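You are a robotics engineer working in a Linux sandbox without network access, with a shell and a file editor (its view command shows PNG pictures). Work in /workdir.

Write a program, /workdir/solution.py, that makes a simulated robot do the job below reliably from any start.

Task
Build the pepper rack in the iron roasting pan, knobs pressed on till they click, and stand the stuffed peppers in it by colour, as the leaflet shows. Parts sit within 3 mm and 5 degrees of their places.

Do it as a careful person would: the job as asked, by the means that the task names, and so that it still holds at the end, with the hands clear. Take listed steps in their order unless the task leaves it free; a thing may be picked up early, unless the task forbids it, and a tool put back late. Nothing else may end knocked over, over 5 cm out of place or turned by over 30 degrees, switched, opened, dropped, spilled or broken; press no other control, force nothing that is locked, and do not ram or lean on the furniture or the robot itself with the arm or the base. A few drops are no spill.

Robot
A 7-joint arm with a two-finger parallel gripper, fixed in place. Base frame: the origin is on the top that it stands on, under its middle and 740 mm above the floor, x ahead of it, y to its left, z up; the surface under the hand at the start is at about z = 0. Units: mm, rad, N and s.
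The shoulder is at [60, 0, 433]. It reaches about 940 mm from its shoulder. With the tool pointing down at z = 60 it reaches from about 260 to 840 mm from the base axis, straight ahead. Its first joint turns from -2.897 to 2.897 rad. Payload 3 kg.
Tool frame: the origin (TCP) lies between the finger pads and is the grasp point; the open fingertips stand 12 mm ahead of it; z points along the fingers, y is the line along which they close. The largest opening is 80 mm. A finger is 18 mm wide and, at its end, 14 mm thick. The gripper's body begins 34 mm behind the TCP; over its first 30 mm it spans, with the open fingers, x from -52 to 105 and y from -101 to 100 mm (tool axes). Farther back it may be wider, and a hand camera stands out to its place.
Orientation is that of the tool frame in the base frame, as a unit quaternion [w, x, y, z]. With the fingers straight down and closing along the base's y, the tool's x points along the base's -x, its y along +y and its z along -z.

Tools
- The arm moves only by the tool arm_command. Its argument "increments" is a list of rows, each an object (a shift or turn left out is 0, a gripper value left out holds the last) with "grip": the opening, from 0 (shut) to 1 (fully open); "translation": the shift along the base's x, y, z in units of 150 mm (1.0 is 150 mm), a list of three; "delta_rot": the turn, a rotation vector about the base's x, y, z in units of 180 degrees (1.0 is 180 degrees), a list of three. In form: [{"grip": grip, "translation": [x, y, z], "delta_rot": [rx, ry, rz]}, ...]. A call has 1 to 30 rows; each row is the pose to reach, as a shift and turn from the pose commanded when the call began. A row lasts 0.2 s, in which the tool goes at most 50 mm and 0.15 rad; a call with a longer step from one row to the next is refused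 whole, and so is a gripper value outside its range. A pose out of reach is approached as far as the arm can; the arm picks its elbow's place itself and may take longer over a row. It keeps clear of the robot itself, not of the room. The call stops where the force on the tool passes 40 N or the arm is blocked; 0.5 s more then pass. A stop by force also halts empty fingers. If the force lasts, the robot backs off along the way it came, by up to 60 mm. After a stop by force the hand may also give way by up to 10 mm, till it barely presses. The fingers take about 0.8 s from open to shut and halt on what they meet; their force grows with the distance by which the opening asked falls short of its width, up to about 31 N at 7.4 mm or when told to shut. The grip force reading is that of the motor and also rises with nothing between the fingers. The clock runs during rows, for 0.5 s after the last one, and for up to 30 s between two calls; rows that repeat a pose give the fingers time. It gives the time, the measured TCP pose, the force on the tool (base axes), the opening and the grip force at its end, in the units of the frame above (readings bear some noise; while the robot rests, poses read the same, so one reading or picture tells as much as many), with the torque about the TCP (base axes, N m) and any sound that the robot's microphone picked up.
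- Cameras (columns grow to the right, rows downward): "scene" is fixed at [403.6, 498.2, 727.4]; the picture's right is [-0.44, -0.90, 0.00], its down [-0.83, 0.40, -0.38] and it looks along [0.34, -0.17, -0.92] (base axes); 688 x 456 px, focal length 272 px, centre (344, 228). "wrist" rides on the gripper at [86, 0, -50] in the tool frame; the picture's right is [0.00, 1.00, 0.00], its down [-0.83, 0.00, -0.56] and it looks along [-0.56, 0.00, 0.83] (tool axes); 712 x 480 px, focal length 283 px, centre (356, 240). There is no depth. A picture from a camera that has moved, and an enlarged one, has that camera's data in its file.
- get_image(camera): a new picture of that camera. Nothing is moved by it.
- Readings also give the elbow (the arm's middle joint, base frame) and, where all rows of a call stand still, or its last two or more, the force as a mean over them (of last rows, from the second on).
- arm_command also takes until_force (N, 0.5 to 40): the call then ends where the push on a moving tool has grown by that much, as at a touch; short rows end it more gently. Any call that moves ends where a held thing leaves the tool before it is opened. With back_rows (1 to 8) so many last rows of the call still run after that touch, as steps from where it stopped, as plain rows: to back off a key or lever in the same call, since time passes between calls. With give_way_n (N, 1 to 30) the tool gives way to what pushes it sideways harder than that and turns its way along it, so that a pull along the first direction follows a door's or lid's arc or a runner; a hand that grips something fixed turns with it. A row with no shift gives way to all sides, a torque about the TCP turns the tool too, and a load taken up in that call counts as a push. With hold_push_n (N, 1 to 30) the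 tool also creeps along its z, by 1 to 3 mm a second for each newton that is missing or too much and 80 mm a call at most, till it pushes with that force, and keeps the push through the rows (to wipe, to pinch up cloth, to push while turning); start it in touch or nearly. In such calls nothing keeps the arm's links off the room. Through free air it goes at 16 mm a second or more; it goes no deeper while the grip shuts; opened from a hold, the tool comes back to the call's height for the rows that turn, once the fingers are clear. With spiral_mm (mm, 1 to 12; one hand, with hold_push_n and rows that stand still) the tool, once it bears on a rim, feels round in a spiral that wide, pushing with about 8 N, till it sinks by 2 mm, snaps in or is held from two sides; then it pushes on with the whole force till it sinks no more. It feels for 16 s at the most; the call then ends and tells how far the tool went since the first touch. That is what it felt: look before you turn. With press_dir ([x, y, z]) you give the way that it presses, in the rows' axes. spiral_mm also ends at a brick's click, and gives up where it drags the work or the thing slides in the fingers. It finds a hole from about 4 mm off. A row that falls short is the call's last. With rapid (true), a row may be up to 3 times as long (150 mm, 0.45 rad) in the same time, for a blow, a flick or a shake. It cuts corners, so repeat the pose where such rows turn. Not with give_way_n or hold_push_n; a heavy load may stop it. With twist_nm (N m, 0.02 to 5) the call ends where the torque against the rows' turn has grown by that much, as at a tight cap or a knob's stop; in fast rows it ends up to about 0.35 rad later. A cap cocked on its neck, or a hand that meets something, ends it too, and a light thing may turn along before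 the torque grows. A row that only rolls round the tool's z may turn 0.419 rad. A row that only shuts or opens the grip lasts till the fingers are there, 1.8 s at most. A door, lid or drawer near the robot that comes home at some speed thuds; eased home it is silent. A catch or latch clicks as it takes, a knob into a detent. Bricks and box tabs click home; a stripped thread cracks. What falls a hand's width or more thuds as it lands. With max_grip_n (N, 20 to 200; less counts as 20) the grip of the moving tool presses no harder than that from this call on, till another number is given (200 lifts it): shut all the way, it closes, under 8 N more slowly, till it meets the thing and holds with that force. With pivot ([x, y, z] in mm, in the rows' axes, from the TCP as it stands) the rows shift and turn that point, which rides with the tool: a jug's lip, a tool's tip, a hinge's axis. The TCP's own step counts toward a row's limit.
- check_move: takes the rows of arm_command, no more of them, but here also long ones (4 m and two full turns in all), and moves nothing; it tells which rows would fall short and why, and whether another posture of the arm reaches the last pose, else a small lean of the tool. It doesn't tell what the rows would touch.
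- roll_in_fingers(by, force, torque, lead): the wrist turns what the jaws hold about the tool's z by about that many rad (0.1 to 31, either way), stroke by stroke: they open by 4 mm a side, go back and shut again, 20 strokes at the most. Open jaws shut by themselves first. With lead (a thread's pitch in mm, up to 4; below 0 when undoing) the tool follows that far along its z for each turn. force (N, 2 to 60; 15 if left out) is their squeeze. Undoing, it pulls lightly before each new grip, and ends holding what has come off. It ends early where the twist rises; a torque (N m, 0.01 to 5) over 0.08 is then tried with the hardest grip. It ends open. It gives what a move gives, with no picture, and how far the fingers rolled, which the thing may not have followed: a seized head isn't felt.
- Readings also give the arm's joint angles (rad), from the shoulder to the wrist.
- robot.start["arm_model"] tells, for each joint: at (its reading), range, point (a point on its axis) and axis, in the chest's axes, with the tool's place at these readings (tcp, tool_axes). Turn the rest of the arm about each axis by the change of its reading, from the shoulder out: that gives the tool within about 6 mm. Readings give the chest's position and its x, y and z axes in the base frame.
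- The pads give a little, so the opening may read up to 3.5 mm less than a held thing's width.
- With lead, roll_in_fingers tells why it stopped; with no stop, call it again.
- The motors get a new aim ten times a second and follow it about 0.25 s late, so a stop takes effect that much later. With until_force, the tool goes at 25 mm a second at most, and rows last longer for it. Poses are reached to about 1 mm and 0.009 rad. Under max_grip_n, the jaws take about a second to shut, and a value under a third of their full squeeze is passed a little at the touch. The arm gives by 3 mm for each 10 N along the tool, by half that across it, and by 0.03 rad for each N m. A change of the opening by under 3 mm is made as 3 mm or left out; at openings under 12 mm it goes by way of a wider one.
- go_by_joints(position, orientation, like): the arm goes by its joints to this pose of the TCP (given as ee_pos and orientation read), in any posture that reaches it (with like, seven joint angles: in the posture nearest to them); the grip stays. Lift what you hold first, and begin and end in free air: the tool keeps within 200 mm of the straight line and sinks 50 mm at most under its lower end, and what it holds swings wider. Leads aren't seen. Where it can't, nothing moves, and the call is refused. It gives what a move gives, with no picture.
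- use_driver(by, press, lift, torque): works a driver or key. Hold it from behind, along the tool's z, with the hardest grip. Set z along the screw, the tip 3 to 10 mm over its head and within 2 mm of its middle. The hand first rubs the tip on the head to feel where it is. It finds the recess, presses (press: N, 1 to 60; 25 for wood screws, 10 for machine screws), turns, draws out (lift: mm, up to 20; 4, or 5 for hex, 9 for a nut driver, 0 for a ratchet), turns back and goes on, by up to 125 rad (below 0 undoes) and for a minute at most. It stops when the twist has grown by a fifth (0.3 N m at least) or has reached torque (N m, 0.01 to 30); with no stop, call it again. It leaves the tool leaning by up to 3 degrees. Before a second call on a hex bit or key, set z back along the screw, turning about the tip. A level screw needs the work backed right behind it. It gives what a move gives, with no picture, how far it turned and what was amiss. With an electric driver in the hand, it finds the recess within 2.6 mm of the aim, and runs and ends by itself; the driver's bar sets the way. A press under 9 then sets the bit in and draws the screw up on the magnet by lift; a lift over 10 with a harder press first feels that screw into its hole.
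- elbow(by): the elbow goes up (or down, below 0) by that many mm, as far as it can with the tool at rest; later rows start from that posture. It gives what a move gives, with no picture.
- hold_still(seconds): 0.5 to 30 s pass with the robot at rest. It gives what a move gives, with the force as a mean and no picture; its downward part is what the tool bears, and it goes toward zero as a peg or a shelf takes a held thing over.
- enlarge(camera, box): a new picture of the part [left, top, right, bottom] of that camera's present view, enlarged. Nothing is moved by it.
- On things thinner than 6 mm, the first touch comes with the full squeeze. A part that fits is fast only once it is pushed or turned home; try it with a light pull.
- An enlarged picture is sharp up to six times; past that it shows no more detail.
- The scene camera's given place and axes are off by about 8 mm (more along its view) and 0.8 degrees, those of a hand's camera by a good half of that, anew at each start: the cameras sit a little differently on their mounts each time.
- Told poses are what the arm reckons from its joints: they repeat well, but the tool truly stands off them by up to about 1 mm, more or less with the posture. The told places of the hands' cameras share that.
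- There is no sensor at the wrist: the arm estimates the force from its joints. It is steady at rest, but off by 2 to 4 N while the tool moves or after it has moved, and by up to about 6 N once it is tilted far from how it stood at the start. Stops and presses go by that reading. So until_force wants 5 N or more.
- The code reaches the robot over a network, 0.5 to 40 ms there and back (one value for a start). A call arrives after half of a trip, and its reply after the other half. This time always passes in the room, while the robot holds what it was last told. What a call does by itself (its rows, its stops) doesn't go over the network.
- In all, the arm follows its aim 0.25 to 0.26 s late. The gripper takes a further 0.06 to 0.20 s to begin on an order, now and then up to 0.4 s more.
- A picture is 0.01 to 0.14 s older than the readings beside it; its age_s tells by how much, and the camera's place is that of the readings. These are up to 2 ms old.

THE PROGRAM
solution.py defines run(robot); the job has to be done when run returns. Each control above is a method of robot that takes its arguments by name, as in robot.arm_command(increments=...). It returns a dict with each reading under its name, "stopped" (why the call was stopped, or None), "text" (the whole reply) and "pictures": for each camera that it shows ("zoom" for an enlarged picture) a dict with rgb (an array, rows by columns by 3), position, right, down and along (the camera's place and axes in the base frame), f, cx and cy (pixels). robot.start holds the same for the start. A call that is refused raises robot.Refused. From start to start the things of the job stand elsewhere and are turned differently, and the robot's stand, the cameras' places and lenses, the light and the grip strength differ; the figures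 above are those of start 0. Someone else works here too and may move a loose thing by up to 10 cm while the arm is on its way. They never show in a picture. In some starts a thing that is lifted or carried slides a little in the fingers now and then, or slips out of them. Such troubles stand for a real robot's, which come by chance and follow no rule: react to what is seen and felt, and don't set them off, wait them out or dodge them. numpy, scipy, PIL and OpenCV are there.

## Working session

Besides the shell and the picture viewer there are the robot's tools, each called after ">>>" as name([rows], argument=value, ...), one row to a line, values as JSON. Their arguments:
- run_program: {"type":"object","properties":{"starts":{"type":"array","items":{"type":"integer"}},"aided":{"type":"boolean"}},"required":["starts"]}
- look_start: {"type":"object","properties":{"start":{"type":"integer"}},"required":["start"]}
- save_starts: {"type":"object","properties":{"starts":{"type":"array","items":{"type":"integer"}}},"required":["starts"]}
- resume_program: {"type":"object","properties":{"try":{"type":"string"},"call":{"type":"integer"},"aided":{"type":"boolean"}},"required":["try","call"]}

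Start 0 reads:
time_s: 0.0
ee_pos: [315.6, 374.3, 254.7]
orientation: [0.0, 0.0, 1.0, 0.0]
wrist_force: [0.0, 0.0, 0.0]
moment: [0.0, 0.0, 0.0]
gripper_width: 80.2
finger_force: 0.1
joint angles: [0.965, 0.037, 0.007, 2.555, 0.0, 0.55, 0.972]
elbow: [112.9, 78.1, 746.0]
chest position: [0.0, -0.2, 433.0]
chest axes: [[1.0, -0.0002, 0.0], [0.0002, 1.0, 0.0], [0.0, 0.0, 1.0]]
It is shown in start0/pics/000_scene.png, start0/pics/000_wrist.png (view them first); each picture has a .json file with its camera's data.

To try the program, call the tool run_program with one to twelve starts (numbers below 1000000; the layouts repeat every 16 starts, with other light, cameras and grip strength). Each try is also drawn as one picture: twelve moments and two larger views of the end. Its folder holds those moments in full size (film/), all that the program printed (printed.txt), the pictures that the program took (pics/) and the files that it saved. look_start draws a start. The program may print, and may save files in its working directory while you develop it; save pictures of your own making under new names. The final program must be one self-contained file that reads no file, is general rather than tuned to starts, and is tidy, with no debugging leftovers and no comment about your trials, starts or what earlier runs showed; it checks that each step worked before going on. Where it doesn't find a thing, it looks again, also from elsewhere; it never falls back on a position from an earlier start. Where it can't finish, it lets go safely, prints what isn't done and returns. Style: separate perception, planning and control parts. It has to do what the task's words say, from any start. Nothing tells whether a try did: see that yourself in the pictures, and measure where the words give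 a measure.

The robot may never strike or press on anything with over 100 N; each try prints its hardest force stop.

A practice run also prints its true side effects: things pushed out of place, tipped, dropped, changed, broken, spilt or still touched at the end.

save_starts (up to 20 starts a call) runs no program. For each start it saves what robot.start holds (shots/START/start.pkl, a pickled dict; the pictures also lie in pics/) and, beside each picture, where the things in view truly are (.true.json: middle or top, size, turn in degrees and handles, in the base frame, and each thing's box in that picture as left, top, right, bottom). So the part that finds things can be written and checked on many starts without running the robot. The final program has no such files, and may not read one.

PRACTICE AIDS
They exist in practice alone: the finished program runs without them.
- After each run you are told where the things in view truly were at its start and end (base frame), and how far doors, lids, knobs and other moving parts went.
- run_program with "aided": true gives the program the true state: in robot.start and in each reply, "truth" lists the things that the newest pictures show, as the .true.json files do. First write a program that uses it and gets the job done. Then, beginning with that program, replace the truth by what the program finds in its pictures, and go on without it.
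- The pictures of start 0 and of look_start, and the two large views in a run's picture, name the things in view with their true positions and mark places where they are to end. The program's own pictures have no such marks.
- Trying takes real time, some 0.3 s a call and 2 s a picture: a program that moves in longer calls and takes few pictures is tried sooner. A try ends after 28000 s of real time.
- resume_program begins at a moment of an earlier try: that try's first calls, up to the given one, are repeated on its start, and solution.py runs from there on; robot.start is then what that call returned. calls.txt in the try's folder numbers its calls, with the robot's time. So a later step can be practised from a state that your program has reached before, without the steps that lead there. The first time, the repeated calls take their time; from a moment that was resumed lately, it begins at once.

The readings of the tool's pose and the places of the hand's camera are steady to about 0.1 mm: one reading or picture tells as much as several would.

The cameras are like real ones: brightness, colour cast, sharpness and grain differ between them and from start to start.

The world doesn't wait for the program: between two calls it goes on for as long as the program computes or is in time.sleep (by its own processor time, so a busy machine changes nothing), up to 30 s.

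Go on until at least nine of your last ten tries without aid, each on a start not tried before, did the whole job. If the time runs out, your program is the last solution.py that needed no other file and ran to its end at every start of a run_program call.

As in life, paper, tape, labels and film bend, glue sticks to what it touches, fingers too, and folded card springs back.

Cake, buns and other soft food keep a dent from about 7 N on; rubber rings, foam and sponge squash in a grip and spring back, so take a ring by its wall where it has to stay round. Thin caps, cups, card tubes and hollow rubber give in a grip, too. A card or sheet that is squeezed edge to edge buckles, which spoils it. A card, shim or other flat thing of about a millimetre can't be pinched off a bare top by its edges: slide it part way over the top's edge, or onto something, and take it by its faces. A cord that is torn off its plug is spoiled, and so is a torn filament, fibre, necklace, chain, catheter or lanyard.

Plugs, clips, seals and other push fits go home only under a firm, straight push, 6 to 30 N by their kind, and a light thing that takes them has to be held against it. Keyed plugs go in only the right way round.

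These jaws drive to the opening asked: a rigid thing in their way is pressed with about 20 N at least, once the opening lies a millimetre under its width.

```bash
cd /workdir; ls -laR . | head -50; cat start0/pics/*.json; nproc; free -g
```

```text
.:
total 16
drwxr-xr-x  4 agent agent 4096 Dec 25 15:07 .
drwxr-xr-x 22 root  root  4096 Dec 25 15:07 ..
drwxr-xr-x  2 agent agent 4096 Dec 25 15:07 pics
drwxr-xr-x  3 agent agent 4096 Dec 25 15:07 start0

./pics:
total 8
drwxr-xr-x 2 agent agent 4096 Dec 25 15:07 .
drwxr-xr-x 4 agent agent 4096 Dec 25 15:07 ..

./start0:
total 12
drwxr-xr-x 3 agent agent 4096 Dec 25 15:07 .
drwxr-xr-x 4 agent agent 4096 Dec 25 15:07 ..
drwxr-xr-x 2 agent agent 4096 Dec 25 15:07 pics

./start0/pics:
total 1020
drwxr-xr-x 2 agent agent   4096 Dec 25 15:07 .
drwxr-xr-x 3 agent agent   4096 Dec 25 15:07 ..
-rw-r--r-- 1 agent agent    196 Jan  1  1970 000_scene.json
-rw-r--r-- 1 agent agent 516136 Jan  1  1970 000_scene.png
-rw-r--r-- 1 agent agent    194 Jan  1  1970 000_wrist.json
-rw-r--r-- 1 agent agent 506687 Jan  1  1970 000_wrist.png
{"position": [403.6, 498.2, 727.4], "right": [-0.4369, -0.8995, 0.0], "down": [-0.8314, 0.4039, -0.3818], "along": [0.3434, -0.1668, -0.9243], "f": 271.5, "cx": 344.0, "cy": 228.0, "age_s": 0.108}{"position": [228.9, 373.9, 305.6], "right": [0.0006, 1.0, -0.0008], "down": [0.8265, -0.0001, 0.5629], "along": [0.5629, -0.0009, -0.8265], "f": 282.8, "cx": 356.0, "cy": 240.0, "age_s": 0.044}2
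               total        used        free      shared  buff/cache   available
Mem:               3           0           3           0           0           3
Swap:              0           0           0
```

View /workdir/start0/pics/000_scene.png

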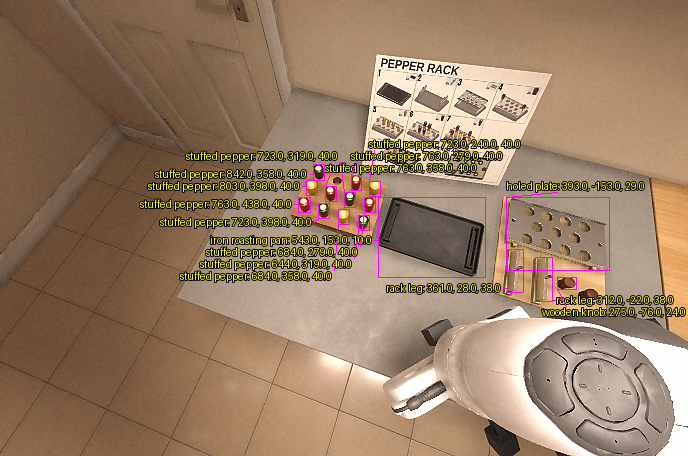

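View /workdir/start0/pics/000_wrist.png

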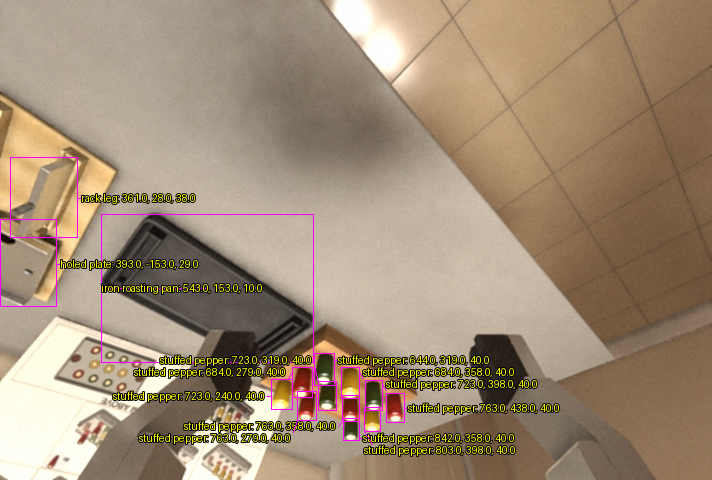

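>>> save_starts(starts=[0,1,2,3,4,5,6,7,8,9,10,11,12,13,14,15])

```text
shots/0: start.pkl, pics/000_scene.true.json, pics/000_wrist.true.json
shots/1: start.pkl, pics/000_scene.true.json, pics/000_wrist.true.json
shots/2: start.pkl, pics/000_scene.true.json, pics/000_wrist.true.json
shots/3: start.pkl, pics/000_scene.true.json, pics/000_wrist.true.json
shots/4: start.pkl, pics/000_scene.true.json, pics/000_wrist.true.json
shots/5: start.pkl, pics/000_scene.true.json, pics/000_wrist.true.json
shots/6: start.pkl, pics/000_scene.true.json, pics/000_wrist.true.json
shots/7: start.pkl, pics/000_scene.true.json, pics/000_wrist.true.json
shots/8: start.pkl, pics/000_scene.true.json, pics/000_wrist.true.json
shots/9: start.pkl, pics/000_scene.true.json, pics/000_wrist.true.json
shots/10: start.pkl, pics/000_scene.true.json, pics/000_wrist.true.json
shots/11: start.pkl, pics/000_scene.true.json, pics/000_wrist.true.json
shots/12: start.pkl, pics/000_scene.true.json, pics/000_wrist.true.json
shots/13: start.pkl, pics/000_scene.true.json, pics/000_wrist.true.json
shots/14: start.pkl, pics/000_scene.true.json, pics/000_wrist.true.json
shots/15: start.pkl, pics/000_scene.true.json, pics/000_wrist.true.json
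```

```bash
cd /workdir; ls -R shots/0; cat shots/0/pics/000_scene.true.json; echo; python3 -c "
import pickle
d=pickle.load(open('shots/0/start.pkl','rb'))
for k,v in d.items():
    if k=='pictures':
        for c,p in v.items(): print(c,{a:(b if a!='rgb' else b.shape) for a,b in p.items()})
    else: print(k,':',v)
"; python3 -c "import cv2,scipy,numpy,sys;print(cv2.__version__,scipy.__version__,numpy.__version__,sys.version)"; pip list 2>/dev/null
```

```text
shots/0:
pics
start.pkl

shots/0/pics:
000_scene.json
000_scene.png
000_scene.true.json
000_wrist.json
000_wrist.png
000_wrist.true.json
{"time_s": 0.0, "things": [{"name": "iron roasting pan", "centre": [543.0, 153.0, 10.0], "size": [270.0, 160.0, 20.0], "yaw": -136.0, "tilt": 0, "foot_top_z": [0.0, 20.0], "box": [378, 197, 485, 277]}, {"name": "rack leg", "centre": [361.0, 28.0, 38.0], "size": [8.0, 110.0, 60.0], "yaw": -135.0, "tilt": 0, "foot_top_z": [8.0, 68.0], "box": [507, 249, 523, 292]}, {"name": "rack leg", "centre": [312.0, -22.0, 38.0], "size": [8.0, 110.0, 60.0], "yaw": -135.0, "tilt": 0, "foot_top_z": [8.0, 68.0], "box": [535, 257, 552, 301]}, {"name": "holed plate", "centre": [393.0, -153.0, 29.0], "size": [256.0, 136.0, 13.0], "yaw": -135.0, "tilt": 0, "foot_top_z": [22.0, 35.0], "box": [506, 197, 609, 270]}, {"name": "stuffed pepper", "centre": [763.0, 438.0, 40.0], "size": [29.0, 27.0, 70.0], "yaw": -135.0, "tilt": 0, "foot_top_z": [5.0, 75.0], "box": [298, 197, 310, 212]}, {"name": "stuffed pepper", "centre": [763.0, 358.0, 40.0], "size": [29.0, 27.0, 70.0], "yaw": -135.0, "tilt": 0, "foot_top_z": [5.0, 75.0], "box": [325, 186, 336, 201]}, {"name": "stuffed pepper", "centre": [684.0, 279.0, 40.0], "size": [29.0, 27.0, 70.0], "yaw": -135.0, "tilt": 0, "foot_top_z": [5.0, 75.0], "box": [364, 197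, 375, 212]}, {"name": "stuffed pepper", "centre": [763.0, 279.0, 40.0], "size": [29.0, 27.0, 70.0], "yaw": -135.0, "tilt": 0, "foot_top_z": [5.0, 75.0], "box": [351, 175, 361, 190]}, {"name": "stuffed pepper", "centre": [723.0, 398.0, 40.0], "size": [29.0, 27.0, 70.0], "yaw": -135.0, "tilt": 0, "foot_top_z": [5.0, 75.0], "box": [318, 203, 329, 218]}, {"name": "stuffed pepper", "centre": [644.0, 319.0, 40.0], "size": [29.0, 27.0, 70.0], "yaw": -135.0, "tilt": 0, "foot_top_z": [5.0, 75.0], "box": [358, 215, 369, 230]}, {"name": "stuffed pepper", "centre": [842.0, 358.0, 40.0], "size": [29.0, 27.0, 70.0], "yaw": -135.0, "tilt": 0, "foot_top_z": [5.0, 75.0], "box": [313, 164, 324, 180]}, {"name": "stuffed pepper", "centre": [723.0, 319.0, 40.0], "size": [29.0, 27.0, 70.0], "yaw": -135.0, "tilt": 0, "foot_top_z": [5.0, 75.0], "box": [344, 192, 355, 207]}, {"name": "stuffed pepper", "centre": [684.0, 358.0, 40.0], "size": [29.0, 27.0, 70.0], "yaw": -135.0, "tilt": 0, "foot_top_z": [5.0, 75.0], "box": [338, 209, 349, 224]}, {"name": "stuffed pepper", "centre": [803.0, 398.0, 40.0], "size": [29.0, 27.0, 70.0], "yaw": -135.0, "tilt": 0, "foot_top_z": [5.0, 75.0], "box": [306, 180, 317, 195]}, {"name": "stuffed pepper", "centre": [723.0, 240.0, 40.0], "size": [29.0, 27.0, 70.0], "yaw": -135.0, "tilt": 0, "foot_top_z": [5.0, 75.0], "box": [369, 181, 380, 196]}, {"name": "wooden knob", "centre": [275.0, -76.0, 24.0], "size": [28.0, 28.0, 32.0], "yaw": -110.0, "tilt": 0, "foot_top_z": [8.0, 40.0], "box": [557, 277, 576, 289]}]}
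stopped : None
text : time_s: 0.0
ee_pos: [315.6, 374.3, 254.7]
orientation: [0.0, 0.0, 1.0, 0.0]
wrist_force: [0.0, 0.0, 0.0]
moment: [0.0, 0.0, 0.0]
gripper_width: 80.2
finger_force: 0.1
joint angles: [0.965, 0.037, 0.007, 2.555, 0.0, 0.55, 0.972]
elbow: [112.9, 78.1, 746.0]
chest position: [0.0, -0.2, 433.0]
chest axes: [[1.0, -0.0002, 0.0], [0.0002, 1.0, 0.0], [0.0, 0.0, 1.0]]
time_s : 0.0
ee_pos : [315.6, 374.3, 254.7]
orientation : [0.0, 0.0, 1.0, 0.0]
wrist_force : [0.0, 0.0, 0.0]
moment : [0.0, 0.0, 0.0]
gripper_width : 80.2
finger_force : 0.1
joint angles : [0.965, 0.037, 0.007, 2.555, 0.0, 0.55, 0.972]
elbow : [112.9, 78.1, 746.0]
chest position : [0.0, -0.2, 433.0]
chest axes : [[1.0, -0.0002, 0.0], [0.0002, 1.0, 0.0], [0.0, 0.0, 1.0]]
scene {'position': array([403.6, 498.2, 727.4]), 'right': array([-0.4369, -0.8995,  0.    ]), 'down': array([-0.8314,  0.4039, -0.3818]), 'along': array([ 0.3434, -0.1668, -0.9243]), 'f': 271.5, 'cx': 344.0, 'cy': 228.0, 'age_s': 0.108, 'rgb': (456, 688, 3)}
wrist {'position': array([228.9, 373.9, 305.6]), 'right': array([ 6.e-04,  1.e+00, -8.e-04]), 'down': array([ 8.265e-01, -1.000e-04,  5.629e-01]), 'along': array([ 0.5629, -0.0009, -0.8265]), 'f': 282.8, 'cx': 356.0, 'cy': 240.0, 'age_s': 0.044, 'rgb': (480, 712, 3)}
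arm_model : {'at': [0.96534, 0.03648, 0.00611, 2.55446, -0.0007, 0.5503, 0.97232], 'range': [[-2.86234, 2.86234], [-1.72788, 1.72788], [-2.86234, 2.86234], [0.10472, 3.03687], [-2.86234, 2.86234], [-0.57596, 3.12414], [-3.64774, 2.07694]], 'point': [[60.0, 0.0, 0.0], [60.0, 0.0, 0.0], [66.6, 9.5, 315.8], [113.1, 77.6, 312.8], [266.0, 301.6, 28.8], [266.0, 301.6, 28.8], [315.6, 374.3, -78.2]], 'axis': [[0.0, 0.0, 1.0], [-0.8223, 0.5691, 0.0], [0.0208, 0.03, 0.9993], [-0.8258, 0.564, 0.0002], [0.295, 0.4322, -0.8522], [-0.8261, 0.5635, -0.0002], [0.0004, 0.0002, -1.0]], 'slides': [False, False, False, False, False, False, False], 'tcp': [315.7, 374.3, -178.2], 'tool_axes': [[-1.0, 0.0001, -0.0004], [0.0001, 1.0, 0.0002], [0.0004, 0.0002, -1.0]]}
4.12.0 1.16.1 2.3.5 3.13.15 (main, Aug  5 2026, 12:25:43) [GCC 15.3.0]
```

```bash
cd /workdir; python3 -c "
import pickle,json,numpy as np,cv2
ims=[]
for s in range(16):
    d=pickle.load(open(f'shots/{s}/start.pkl','rb'))
    t=json.load(open(f'shots/{s}/pics/000_scene.true.json'))['things']
    p=d['pictures']['scene']
    print(s,d['ee_pos'],d['orientation'],p['position'],p['along'],p['f'],p['rgb'].shape,d['pictures']['wrist']['f'],d['pictures']['wrist']['rgb'].shape)
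    n=0
    for x in t:
        if 'pepper' in x['name']:
            n+=1; 
            if n==1: print('    ',x['name'],x['centre'],x['size'],x['yaw'],x['foot_top_z'])
        else: print('    ',x['name'],x['centre'],x['size'],x['yaw'],x['foot_top_z'], {k:v for k,v in x.items() if k not in ('name','centre','size','yaw','foot_top_z','box','tilt')})
    print('    peppers',n)
    ims.append(cv2.resize(p['rgb'],(688,456)))
for k in range(4):
    a=ims[4*k:4*k+4]
    cv2.imwrite(f'm{k}.png',np.vstack([np.hstack(a[:2]),np.hstack(a[2:])])[:,:,::-1])
"
```

```text
0 [315.6, 374.3, 254.7] [0.0, 0.0, 1.0, 0.0] [403.6 498.2 727.4] [ 0.3434 -0.1668 -0.9243] 271.5 (456, 688, 3) 282.8 (480, 712, 3)
     iron roasting pan [543.0, 153.0, 10.0] [270.0, 160.0, 20.0] -136.0 [0.0, 20.0] {}
     rack leg [361.0, 28.0, 38.0] [8.0, 110.0, 60.0] -135.0 [8.0, 68.0] {}
     rack leg [312.0, -22.0, 38.0] [8.0, 110.0, 60.0] -135.0 [8.0, 68.0] {}
     holed plate [393.0, -153.0, 29.0] [256.0, 136.0, 13.0] -135.0 [22.0, 35.0] {}
     stuffed pepper [763.0, 438.0, 40.0] [29.0, 27.0, 70.0] -135.0 [5.0, 75.0]
     wooden knob [275.0, -76.0, 24.0] [28.0, 28.0, 32.0] -110.0 [8.0, 40.0] {}
    peppers 11
1 [419.9, 120.8, 336.0] [-0.002, 0.001, 1.0, 0.0] [  52.8 -493.3  726.1] [ 0.215   0.5094 -0.8333] 281.8 (456, 688, 3) 282.8 (480, 712, 3)
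     iron roasting pan [278.0, -95.0, 10.0] [270.0, 160.0, 20.0] -137.0 [0.0, 20.0] {}
     rack leg [114.0, -220.0, 38.0] [8.0, 110.0, 60.0] -135.0 [8.0, 68.0] {}
     rack leg [64.0, -269.0, 38.0] [8.0, 110.0, 60.0] -135.0 [8.0, 68.0] {}
     holed plate [146.0, -400.0, 29.0] [256.0, 136.0, 13.0] -135.0 [22.0, 35.0] {}
     stuffed pepper [516.0, 190.0, 40.0] [29.0, 27.0, 70.0] -135.0 [5.0, 75.0]
     wooden knob [28.0, -337.0, 24.0] [28.0, 28.0, 32.0] 25.0 [8.0, 40.0] {}
    peppers 11
2 [394.5, -354.2, 335.0] [0.0, 0.001, 1.0, 0.0] [397.3 493.9 729.1] [-0.2651 -0.5805 -0.7699] 303.1 (456, 688, 3) 282.8 (480, 712, 3)
     iron roasting pan [396.0, 0.0, 10.0] [270.0, 160.0, 20.0] -141.0 [0.0, 20.0] {}
     rack leg [217.0, -113.0, 38.0] [8.0, 110.0, 60.0] -138.0 [8.0, 68.0] {}
     rack leg [165.0, -160.0, 38.0] [8.0, 110.0, 60.0] -138.0 [8.0, 68.0] {}
     holed plate [239.0, -295.0, 29.0] [256.0, 136.0, 13.0] -138.0 [22.0, 35.0] {}
     stuffed pepper [622.0, 296.0, 40.0] [29.0, 27.0, 70.0] -135.0 [5.0, 75.0]
     wooden knob [105.0, -225.0, 24.0] [28.0, 28.0, 32.0] -76.0 [8.0, 40.0] {}
    peppers 11
3 [451.7, -40.3, 331.4] [0.0, 0.0, 1.0, 0.0] [  55.5 -497.   568.6] [ 0.5181  0.2878 -0.8055] 230.6 (456, 688, 3) 282.8 (480, 712, 3)
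     iron roasting pan [373.0, -78.0, 10.0] [270.0, 160.0, 20.0] 135.0 [0.0, 20.0] {}
     rack leg [136.0, -172.0, 38.0] [8.0, 110.0, 60.0] -135.0 [8.0, 68.0] {}
     rack leg [86.0, -222.0, 38.0] [8.0, 110.0, 60.0] -135.0 [8.0, 68.0] {}
     holed plate [167.0, -353.0, 29.0] [256.0, 136.0, 13.0] -135.0 [22.0, 35.0] {}
     stuffed pepper [551.0, 225.0, 40.0] [29.0, 27.0, 70.0] -135.0 [5.0, 75.0]
     wooden knob [37.0, -271.0, 24.0] [28.0, 28.0, 32.0] 45.0 [8.0, 40.0] {}
    peppers 11
4 [455.5, -166.1, 310.5] [-0.001, 0.0, 1.0, 0.0] [223.8 492.4 571. ] [ 0.3648 -0.7223 -0.5876] 309.4 (456, 688, 3) 282.8 (480, 712, 3)
     iron roasting pan [531.0, 133.0, 10.0] [270.0, 160.0, 20.0] -140.0 [0.0, 20.0] {}
     rack leg [361.0, 28.0, 38.0] [8.0, 110.0, 60.0] -135.0 [8.0, 68.0] {}
     rack leg [312.0, -22.0, 38.0] [8.0, 110.0, 60.0] -135.0 [8.0, 68.0] {}
     holed plate [393.0, -153.0, 29.0] [256.0, 136.0, 13.0] -135.0 [22.0, 35.0] {}
     stuffed pepper [763.0, 438.0, 40.0] [29.0, 27.0, 70.0] -135.0 [5.0, 75.0]
     wooden knob [304.0, -76.0, 24.0] [28.0, 28.0, 32.0] 85.0 [8.0, 40.0] {}
    peppers 11
5 [262.4, 381.2, 249.3] [0.0, 0.0, 1.0, 0.0] [395.1 644.8 569.4] [-0.4689 -0.4942 -0.7321] 294.3 (456, 688, 3) 282.8 (480, 712, 3)
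     iron roasting pan [283.0, 72.0, 10.0] [270.0, 160.0, 20.0] -89.0 [0.0, 20.0] {}
     rack leg [236.0, -125.0, 38.0] [8.0, 110.0, 60.0] -90.0 [8.0, 68.0] {}
     rack leg [236.0, -195.0, 38.0] [8.0, 110.0, 60.0] -90.0 [8.0, 68.0] {}
     holed plate [386.0, -230.0, 29.0] [256.0, 136.0, 13.0] -90.0 [22.0, 35.0] {}
     stuffed pepper [230.0, 449.0, 40.0] [29.0, 27.0, 70.0] -90.0 [5.0, 75.0]
     wooden knob [236.0, -265.0, 24.0] [28.0, 28.0, 32.0] 90.0 [8.0, 40.0] {}
    peppers 11
6 [497.2, 245.0, 266.3] [0.0, 0.0, 1.0, 0.0] [222.  494.5 568.4] [ 0.1885 -0.5208 -0.8326] 301.3 (456, 688, 3) 282.8 (480, 712, 3)
     iron roasting pan [528.0, 138.0, 10.0] [270.0, 160.0, 20.0] -128.0 [0.0, 20.0] {}
     rack leg [361.0, 28.0, 38.0] [8.0, 110.0, 60.0] -135.0 [8.0, 68.0] {}
     rack leg [312.0, -22.0, 38.0] [8.0, 110.0, 60.0] -135.0 [8.0, 68.0] {}
     holed plate [393.0, -153.0, 29.0] [256.0, 136.0, 13.0] -135.0 [22.0, 35.0] {}
     stuffed pepper [763.0, 438.0, 40.0] [29.0, 27.0, 70.0] -135.0 [5.0, 75.0]
     wooden knob [266.0, -115.0, 24.0] [28.0, 28.0, 32.0] 17.0 [8.0, 40.0] {}
    peppers 11
7 [303.4, -378.7, 257.2] [0.0, 0.0, 1.0, 0.0] [401.1 493.6 728.9] [ 0.1028 -0.6101 -0.7856] 302.5 (456, 688, 3) 282.8 (480, 712, 3)
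     iron roasting pan [325.0, -58.0, 10.0] [270.0, 160.0, 20.0] -136.0 [0.0, 20.0] {}
     rack leg [149.0, -185.0, 38.0] [8.0, 110.0, 60.0] -135.0 [8.0, 68.0] {}
     rack leg [100.0, -234.0, 38.0] [8.0, 110.0, 60.0] -135.0 [8.0, 68.0] {}
     holed plate [181.0, -365.0, 29.0] [256.0, 136.0, 13.0] -135.0 [22.0, 35.0] {}
     stuffed pepper [551.0, 225.0, 40.0] [29.0, 27.0, 70.0] -135.0 [5.0, 75.0]
     wooden knob [50.0, -284.0, 24.0] [28.0, 28.0, 32.0] 45.0 [8.0, 40.0] {}
    peppers 11
8 [472.6, -108.2, 312.6] [0.0, 0.0, 1.0, 0.0] [398.6 495.2 727.9] [-0.1299 -0.4663 -0.8751] 263.5 (456, 688, 3) 282.8 (480, 712, 3)
     iron roasting pan [555.0, 148.0, 10.0] [270.0, 160.0, 20.0] -136.0 [0.0, 20.0] {}
     rack leg [357.0, 29.0, 38.0] [8.0, 110.0, 60.0] -137.0 [8.0, 68.0] {}
     rack leg [306.0, -19.0, 38.0] [8.0, 110.0, 60.0] -137.0 [8.0, 68.0] {}
     holed plate [383.0, -152.0, 29.0] [256.0, 136.0, 13.0] -137.0 [22.0, 35.0] {}
     stuffed pepper [763.0, 438.0, 40.0] [29.0, 27.0, 70.0] -135.0 [5.0, 75.0]
     wooden knob [255.0, -67.0, 24.0] [28.0, 28.0, 32.0] 43.0 [8.0, 40.0] {}
    peppers 11
9 [558.4, 48.7, 246.0] [0.001, -0.001, 1.0, 0.0] [403.1 643.5 729.4] [ 0.2957 -0.6149 -0.7311] 291.6 (456, 688, 3) 282.8 (480, 712, 3)
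     iron roasting pan [543.0, 134.0, 10.0] [270.0, 160.0, 20.0] -141.0 [0.0, 20.0] {}
     rack leg [350.0, 44.0, 38.0] [8.0, 110.0, 60.0] -135.0 [8.0, 68.0] {}
     rack leg [301.0, -6.0, 38.0] [8.0, 110.0, 60.0] -135.0 [8.0, 68.0] {}
     holed plate [381.0, -137.0, 29.0] [256.0, 136.0, 13.0] -135.0 [22.0, 35.0] {}
     stuffed pepper [763.0, 438.0, 40.0] [29.0, 27.0, 70.0] -135.0 [5.0, 75.0]
     wooden knob [263.0, -76.0, 24.0] [28.0, 28.0, 32.0] -24.0 [8.0, 40.0] {}
    peppers 11
10 [442.1, 277.9, 328.3] [0.0, 0.0, 1.0, 0.0] [ 225.2 -494.3  730. ] [ 0.4932  0.548  -0.6756] 309.2 (456, 688, 3) 282.8 (480, 712, 3)
     iron roasting pan [492.0, -109.0, 10.0] [270.0, 160.0, 20.0] -46.0 [0.0, 20.0] {}
     rack leg [611.0, -273.0, 38.0] [8.0, 110.0, 60.0] -46.0 [8.0, 68.0] {}
     rack leg [659.0, -323.0, 38.0] [8.0, 110.0, 60.0] -46.0 [8.0, 68.0] {}
     holed plate [791.0, -243.0, 29.0] [256.0, 136.0, 13.0] -46.0 [22.0, 35.0] {}
     stuffed pepper [199.0, 127.0, 40.0] [29.0, 27.0, 70.0] -45.0 [5.0, 75.0]
     wooden knob [705.0, -407.0, 24.0] [28.0, 28.0, 32.0] -170.0 [8.0, 40.0] {}
    peppers 11
11 [450.2, 332.7, 316.7] [0.0, 0.0, 1.0, 0.0] [ 51.2 494.  728.5] [ 0.113  -0.5675 -0.8156] 260.3 (456, 688, 3) 282.8 (480, 712, 3)
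     iron roasting pan [304.0, 201.0, 10.0] [270.0, 160.0, 20.0] -166.0 [0.0, 20.0] {}
     rack leg [236.0, -25.0, 38.0] [8.0, 110.0, 60.0] -90.0 [8.0, 68.0] {}
     rack leg [236.0, -95.0, 38.0] [8.0, 110.0, 60.0] -90.0 [8.0, 68.0] {}
     holed plate [386.0, -130.0, 29.0] [256.0, 136.0, 13.0] -90.0 [22.0, 35.0] {}
     stuffed pepper [230.0, 549.0, 40.0] [29.0, 27.0, 70.0] -90.0 [5.0, 75.0]
     wooden knob [236.0, -165.0, 24.0] [28.0, 28.0, 32.0] 90.0 [8.0, 40.0] {}
    peppers 11
12 [406.2, 145.2, 330.5] [0.0, 0.0, 1.0, 0.0] [  55.  -497.   728.4] [ 0.4773  0.284  -0.8316] 288.3 (456, 688, 3) 282.8 (480, 712, 3)
     iron roasting pan [336.0, -136.0, 10.0] [270.0, 160.0, 20.0] -132.0 [0.0, 20.0] {}
     rack leg [114.0, -220.0, 38.0] [8.0, 110.0, 60.0] -135.0 [8.0, 68.0] {}
     rack leg [64.0, -269.0, 38.0] [8.0, 110.0, 60.0] -135.0 [8.0, 68.0] {}
     holed plate [146.0, -400.0, 29.0] [256.0, 136.0, 13.0] -135.0 [22.0, 35.0] {}
     stuffed pepper [516.0, 190.0, 40.0] [29.0, 27.0, 70.0] -135.0 [5.0, 75.0]
     wooden knob [44.0, -323.0, 24.0] [28.0, 28.0, 32.0] 47.0 [8.0, 40.0] {}
    peppers 11
13 [484.7, 280.1, 287.0] [0.001, 0.0, 1.0, 0.0] [221.8 642.6 729.9] [ 0.1682 -0.7084 -0.6854] 327.9 (456, 688, 3) 282.8 (480, 712, 3)
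     iron roasting pan [534.0, 135.0, 10.0] [270.0, 160.0, 20.0] -131.0 [0.0, 20.0] {}
     rack leg [361.0, 28.0, 38.0] [8.0, 110.0, 60.0] -135.0 [8.0, 68.0] {}
     rack leg [312.0, -22.0, 38.0] [8.0, 110.0, 60.0] -135.0 [8.0, 68.0] {}
     holed plate [393.0, -153.0, 29.0] [256.0, 136.0, 13.0] -135.0 [22.0, 35.0] {}
     stuffed pepper [763.0, 438.0, 40.0] [29.0, 27.0, 70.0] -135.0 [5.0, 75.0]
     wooden knob [291.0, -68.0, 24.0] [28.0, 28.0, 32.0] -179.0 [8.0, 40.0] {}
    peppers 11
14 [515.9, 217.3, 269.2] [0.0, 0.0, 1.0, 0.0] [  54.5 -497.3  568. ] [ 0.4271  0.2506 -0.8688] 230.6 (456, 688, 3) 282.8 (480, 712, 3)
     iron roasting pan [281.0, -91.0, 10.0] [270.0, 160.0, 20.0] -130.0 [0.0, 20.0] {}
     rack leg [114.0, -220.0, 38.0] [8.0, 110.0, 60.0] -135.0 [8.0, 68.0] {}
     rack leg [64.0, -269.0, 38.0] [8.0, 110.0, 60.0] -135.0 [8.0, 68.0] {}
     holed plate [146.0, -400.0, 29.0] [256.0, 136.0, 13.0] -135.0 [22.0, 35.0] {}
     stuffed pepper [516.0, 190.0, 40.0] [29.0, 27.0, 70.0] -135.0 [5.0, 75.0]
     wooden knob [15.0, -319.0, 24.0] [28.0, 28.0, 32.0] 45.0 [8.0, 40.0] {}
    peppers 11
15 [261.5, 483.1, 278.0] [0.0, -0.001, 1.0, 0.0] [ 402.4 -642.1  730.7] [ 0.2259  0.7604 -0.6089] 326.5 (456, 688, 3) 282.8 (480, 712, 3)
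     iron roasting pan [264.0, 178.0, 10.0] [270.0, 160.0, 20.0] -89.0 [0.0, 20.0] {}
     rack leg [215.0, -27.0, 38.0] [8.0, 110.0, 60.0] -89.0 [8.0, 68.0] {}
     rack leg [216.0, -97.0, 38.0] [8.0, 110.0, 60.0] -89.0 [8.0, 68.0] {}
     holed plate [366.0, -129.0, 29.0] [256.0, 136.0, 13.0] -89.0 [22.0, 35.0] {}
     stuffed pepper [230.0, 549.0, 40.0] [29.0, 27.0, 70.0] -90.0 [5.0, 75.0]
     wooden knob [245.0, -170.0, 24.0] [28.0, 28.0, 32.0] 1.0 [8.0, 40.0] {}
    peppers 11
```

View /workdir/m0.png

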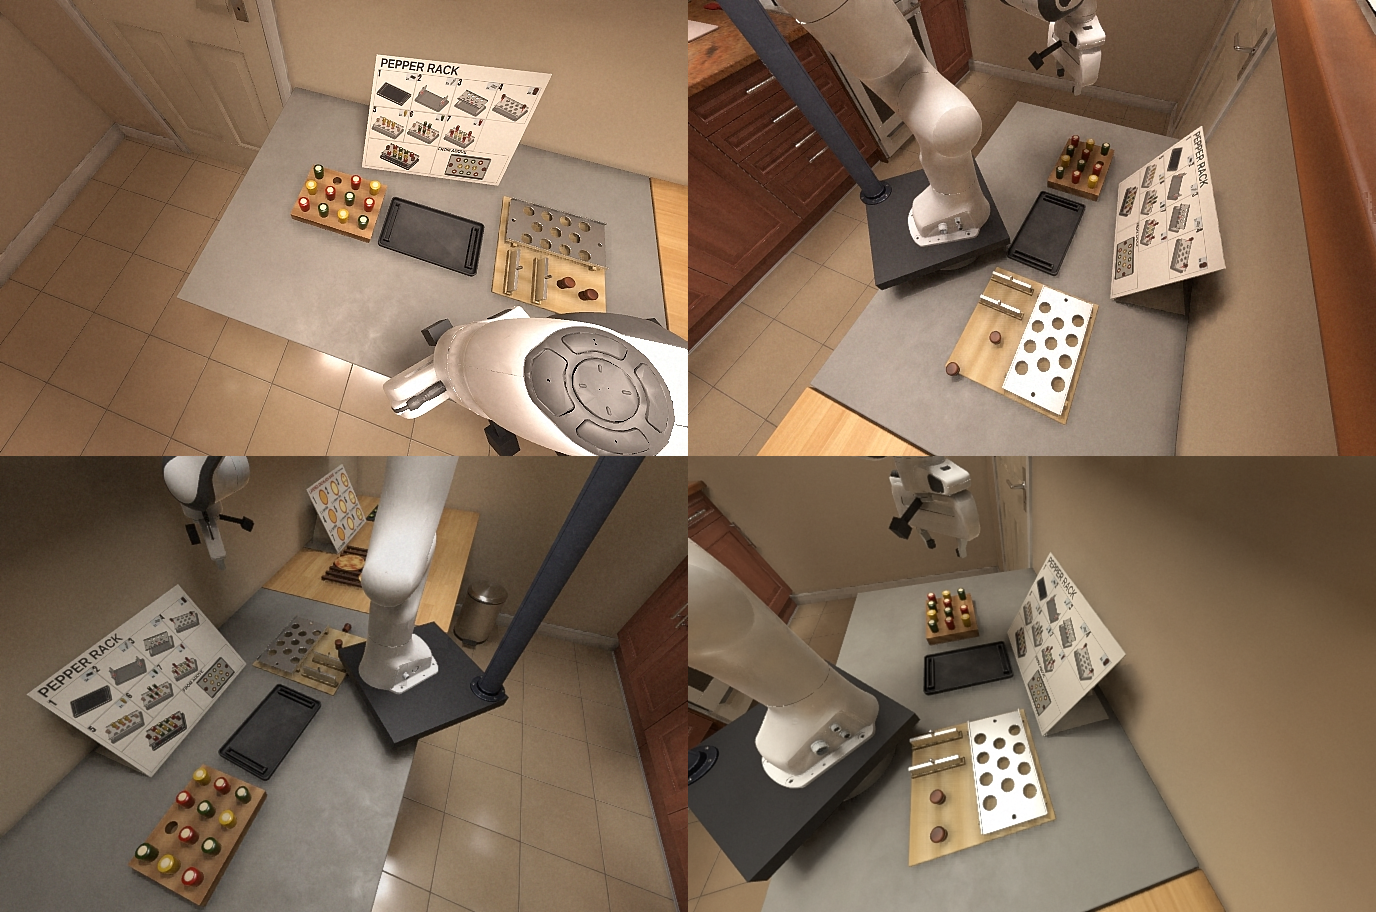

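View /workdir/m1.png

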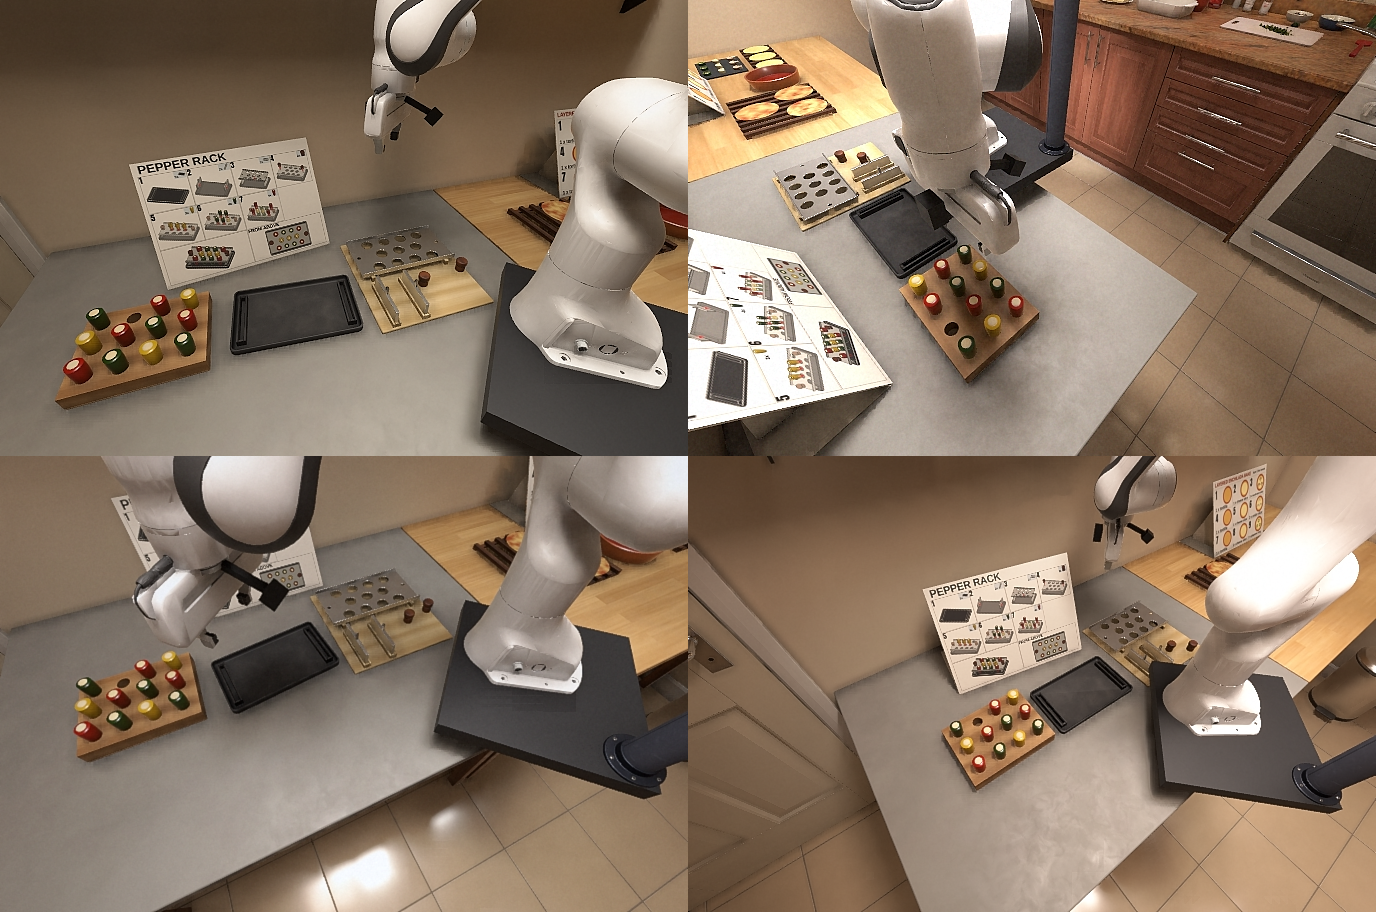

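View /workdir/m2.png

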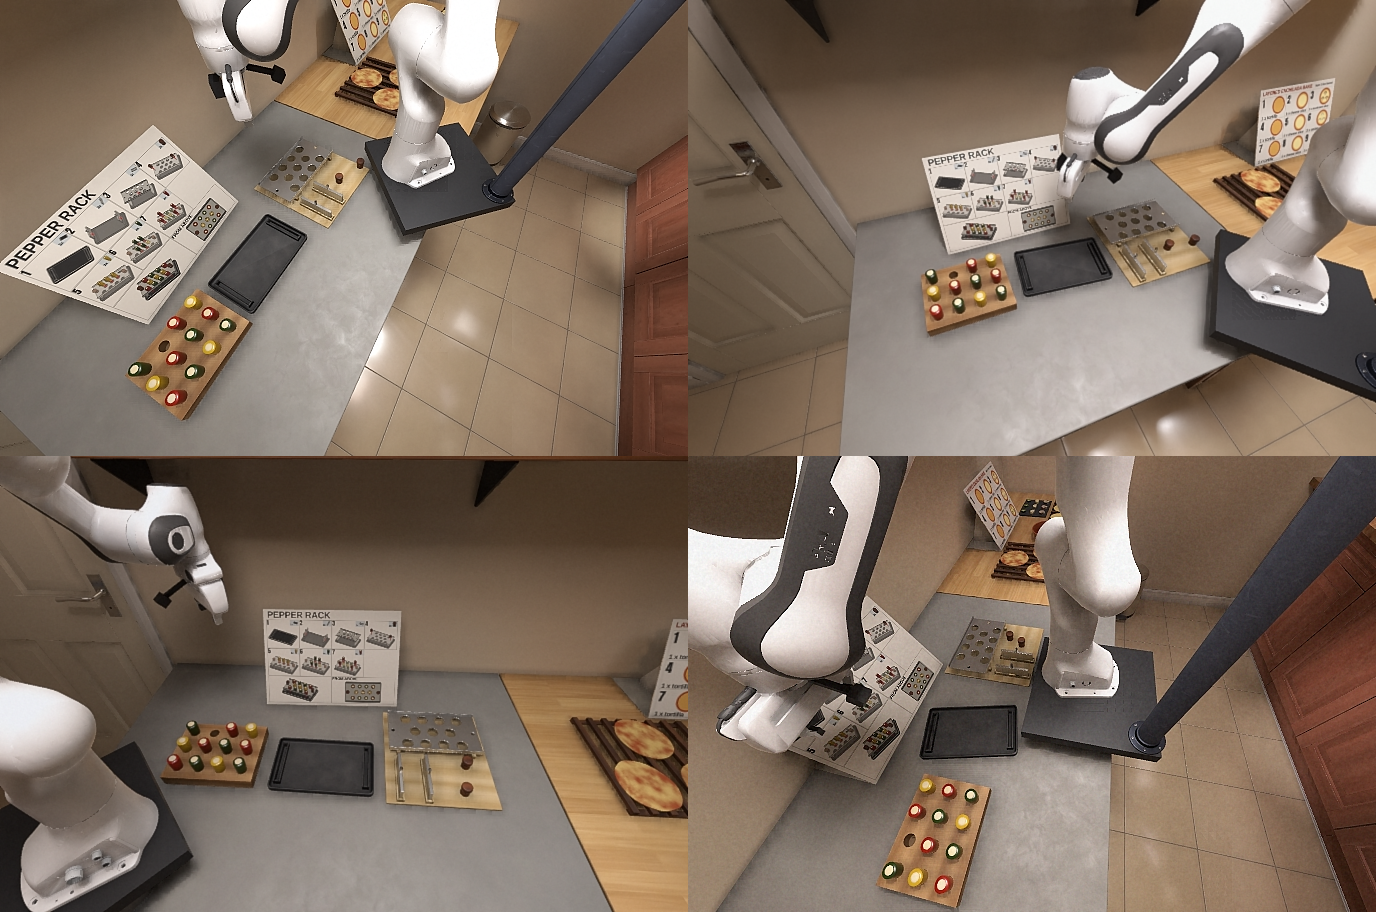

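View /workdir/m3.png

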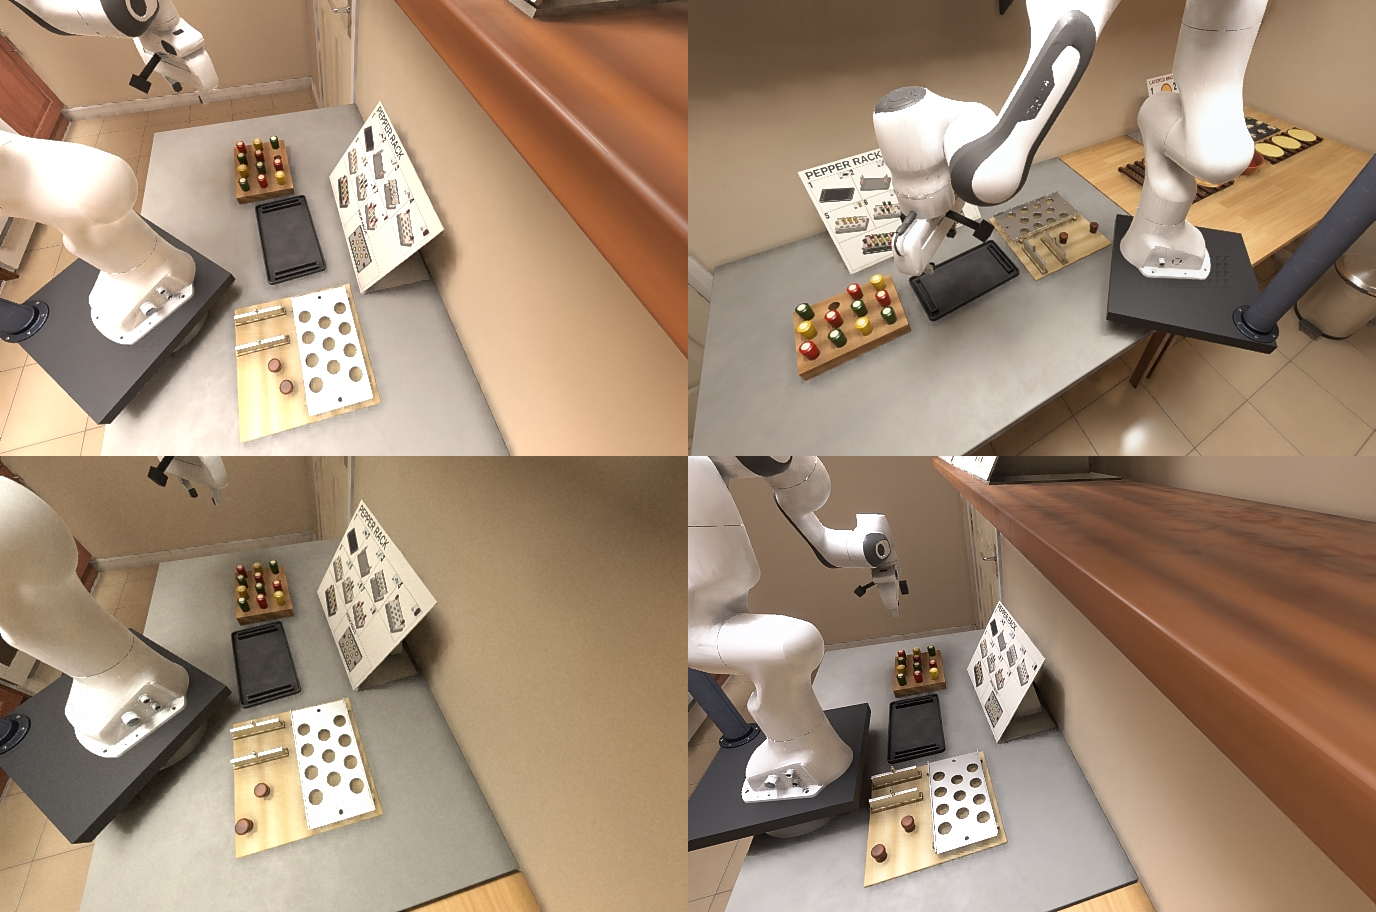

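```bash
cd /workdir; cat > solution.py <<'E'
def run(robot):
    for box in ([355,45,555,190],[370,65,460,115],[450,70,545,125],[362,103,445,145],[425,110,510,150],[365,135,440,175],[430,143,505,185],[370,190,495,280],[490,190,615,275],[490,240,610,320],[285,160,395,245]):
        r=robot.enlarge(camera='scene',box=box)
        p=r['pictures']['zoom']
        print(box,p['rgb'].shape,p['f'],p['cx'],p['cy'],r.get('time_s'))
    print(r['text'])
    print(r.keys())
E
```

```text
(no output)
```

>>> run_program(starts=[0])

```text
start 0: the program ran to its end; ended at 0 s after 11 calls; force stops 0; side effects: none; picture: runs/002_start0/film.png
truly, at the start (base frame, mm): iron roasting pan middle [543.0, 153.0, 10.0], turned -136.0 degrees; rack leg middle [361.0, 28.0, 38.0], turned -135.0 degrees; rack leg middle [312.0, -22.0, 38.0], turned -135.0 degrees; holed plate middle [393.0, -153.0, 29.0], turned -135.0 degrees; stuffed pepper middle [763.0, 438.0, 40.0], turned -135.0 degrees; stuffed pepper middle [763.0, 358.0, 40.0], turned -135.0 degrees; stuffed pepper middle [684.0, 279.0, 40.0], turned -135.0 degrees; stuffed pepper middle [763.0, 279.0, 40.0], turned -135.0 degrees; stuffed pepper middle [723.0, 398.0, 40.0], turned -135.0 degrees; stuffed pepper middle [644.0, 319.0, 40.0], turned -135.0 degrees; stuffed pepper middle [842.0, 358.0, 40.0], turned -135.0 degrees; stuffed pepper middle [723.0, 319.0, 40.0], turned -135.0 degrees; stuffed pepper middle [684.0, 358.0, 40.0], turned -135.0 degrees; stuffed pepper middle [803.0, 398.0, 40.0], turned -135.0 degrees; stuffed pepper middle [723.0, 240.0, 40.0], turned -135.0 degrees; wooden knob middle [275.0, -76.0, 24.0], turned -110.0 degrees
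truly, at the end (base frame, mm): iron roasting pan middle [543.0, 153.0, 10.0], turned -136.0 degrees; rack leg middle [361.0, 28.0, 38.0], turned -135.0 degrees; rack leg middle [312.0, -22.0, 38.0], turned -135.0 degrees; holed plate middle [393.0, -153.0, 29.0], turned -135.0 degrees; stuffed pepper middle [763.0, 438.0, 40.0], turned -135.0 degrees; stuffed pepper middle [763.0, 358.0, 40.0], turned -135.0 degrees; stuffed pepper middle [684.0, 279.0, 40.0], turned -135.0 degrees; stuffed pepper middle [763.0, 279.0, 40.0], turned -135.0 degrees; stuffed pepper middle [723.0, 398.0, 40.0], turned -135.0 degrees; stuffed pepper middle [644.0, 319.0, 40.0], turned -135.0 degrees; stuffed pepper middle [842.0, 358.0, 40.0], turned -135.0 degrees; stuffed pepper middle [723.0, 319.0, 40.0], turned -135.0 degrees; stuffed pepper middle [684.0, 358.0, 40.0], turned -135.0 degrees; stuffed pepper middle [803.0, 398.0, 40.0], turned -135.0 degrees; stuffed pepper middle [723.0, 240.0, 40.0], turned -135.0 degrees; wooden knob middle [275.0, -76.0, 24.0], turned -110.0 degrees
[355, 45, 555, 190] (456, 688, 3) 853.8 -5.1 575.5 None
[370, 65, 460, 115] (456, 688, 3) 2075.4 -198.8 1282.9 None
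[450, 70, 545, 125] (456, 688, 3) 1966.2 -767.7 1173.1 None
[362, 103, 445, 145] (456, 688, 3) 2250.4 -149.2 1090.1 None
[425, 110, 510, 150] (456, 688, 3) 2197.5 -655.6 1021.2 None
[365, 135, 440, 175] (456, 688, 3) 2490.5 -192.6 897.7 None
[430, 143, 505, 185] (456, 688, 3) 2490.5 -788.9 815.1 None
[370, 190, 495, 280] (456, 688, 3) 1375.6 -104.4 192.5 None
[490, 190, 615, 275] (456, 688, 3) 1456.5 -774.5 203.9 None
[490, 240, 610, 320] (456, 688, 3) 1547.5 -830.2 -68.4 None
[285, 160, 395, 245] (456, 688, 3) 1456.5 365.5 364.8 None
5.36 times; it has an f, cx and cy of its own
dict_keys(['stopped', 'text', '5.36 times; it has an f, cx and cy of its own', 'pictures'])
```

```bash
cd /workdir; ls -R runs/002_start0; cat runs/002_start0/calls.txt; cat > mont.py <<'E'
import sys,cv2,numpy as np
out=sys.argv[1]; cols=int(sys.argv[2]); fs=sys.argv[3:]
ims=[cv2.imread(f) for f in fs]
h,w=ims[0].shape[:2]
ims=[cv2.resize(i,(w,h)) for i in ims]
for i,f in zip(ims,fs): cv2.putText(i,f.split('/')[-1],(3,14),0,0.5,(255,0,255),1)
while len(ims)%cols: ims.append(np.zeros_like(ims[0]))
cv2.imwrite(out,np.vstack([np.hstack(ims[i:i+cols]) for i in range(0,len(ims),cols)]))
E
cd runs/002_start0/pics; f=($(ls *zoom*.png)); python3 /workdir/mont.py /workdir/m0.png 2 ${f[@]:0:4};  python3 /workdir/mont.py /workdir/m1.png 2 ${f[@]:4:4}; python3 /workdir/mont.py /workdir/m2.png 2 ${f[@]:8:4}
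```

```text
runs/002_start0:
calls.txt
film
film.png
pics
printed.txt
solution.py

runs/002_start0/film:
00_0s.png
01_0s.png
02_0s.png
03_0s.png
04_0s.png
05_0s.png
06_0s.png
07_0s.png
08_0s.png
09_0s.png
10_0s.png
11_0s.png

runs/002_start0/pics:
000_scene.json
000_scene.png
000_wrist.json
000_wrist.png
001_zoom.json
001_zoom.png
002_zoom.json
002_zoom.png
003_zoom.json
003_zoom.png
004_zoom.json
004_zoom.png
005_zoom.json
005_zoom.png
006_zoom.json
006_zoom.png
007_zoom.json
007_zoom.png
008_zoom.json
008_zoom.png
009_zoom.json
009_zoom.png
010_zoom.json
010_zoom.png
011_zoom.json
011_zoom.png
1 0.0 s enlarge
2 0.1 s enlarge
3 0.1 s enlarge
4 0.1 s enlarge
5 0.1 s enlarge
6 0.1 s enlarge
7 0.2 s enlarge
8 0.2 s enlarge
9 0.2 s enlarge
10 0.2 s enlarge
11 0.3 s enlarge
```

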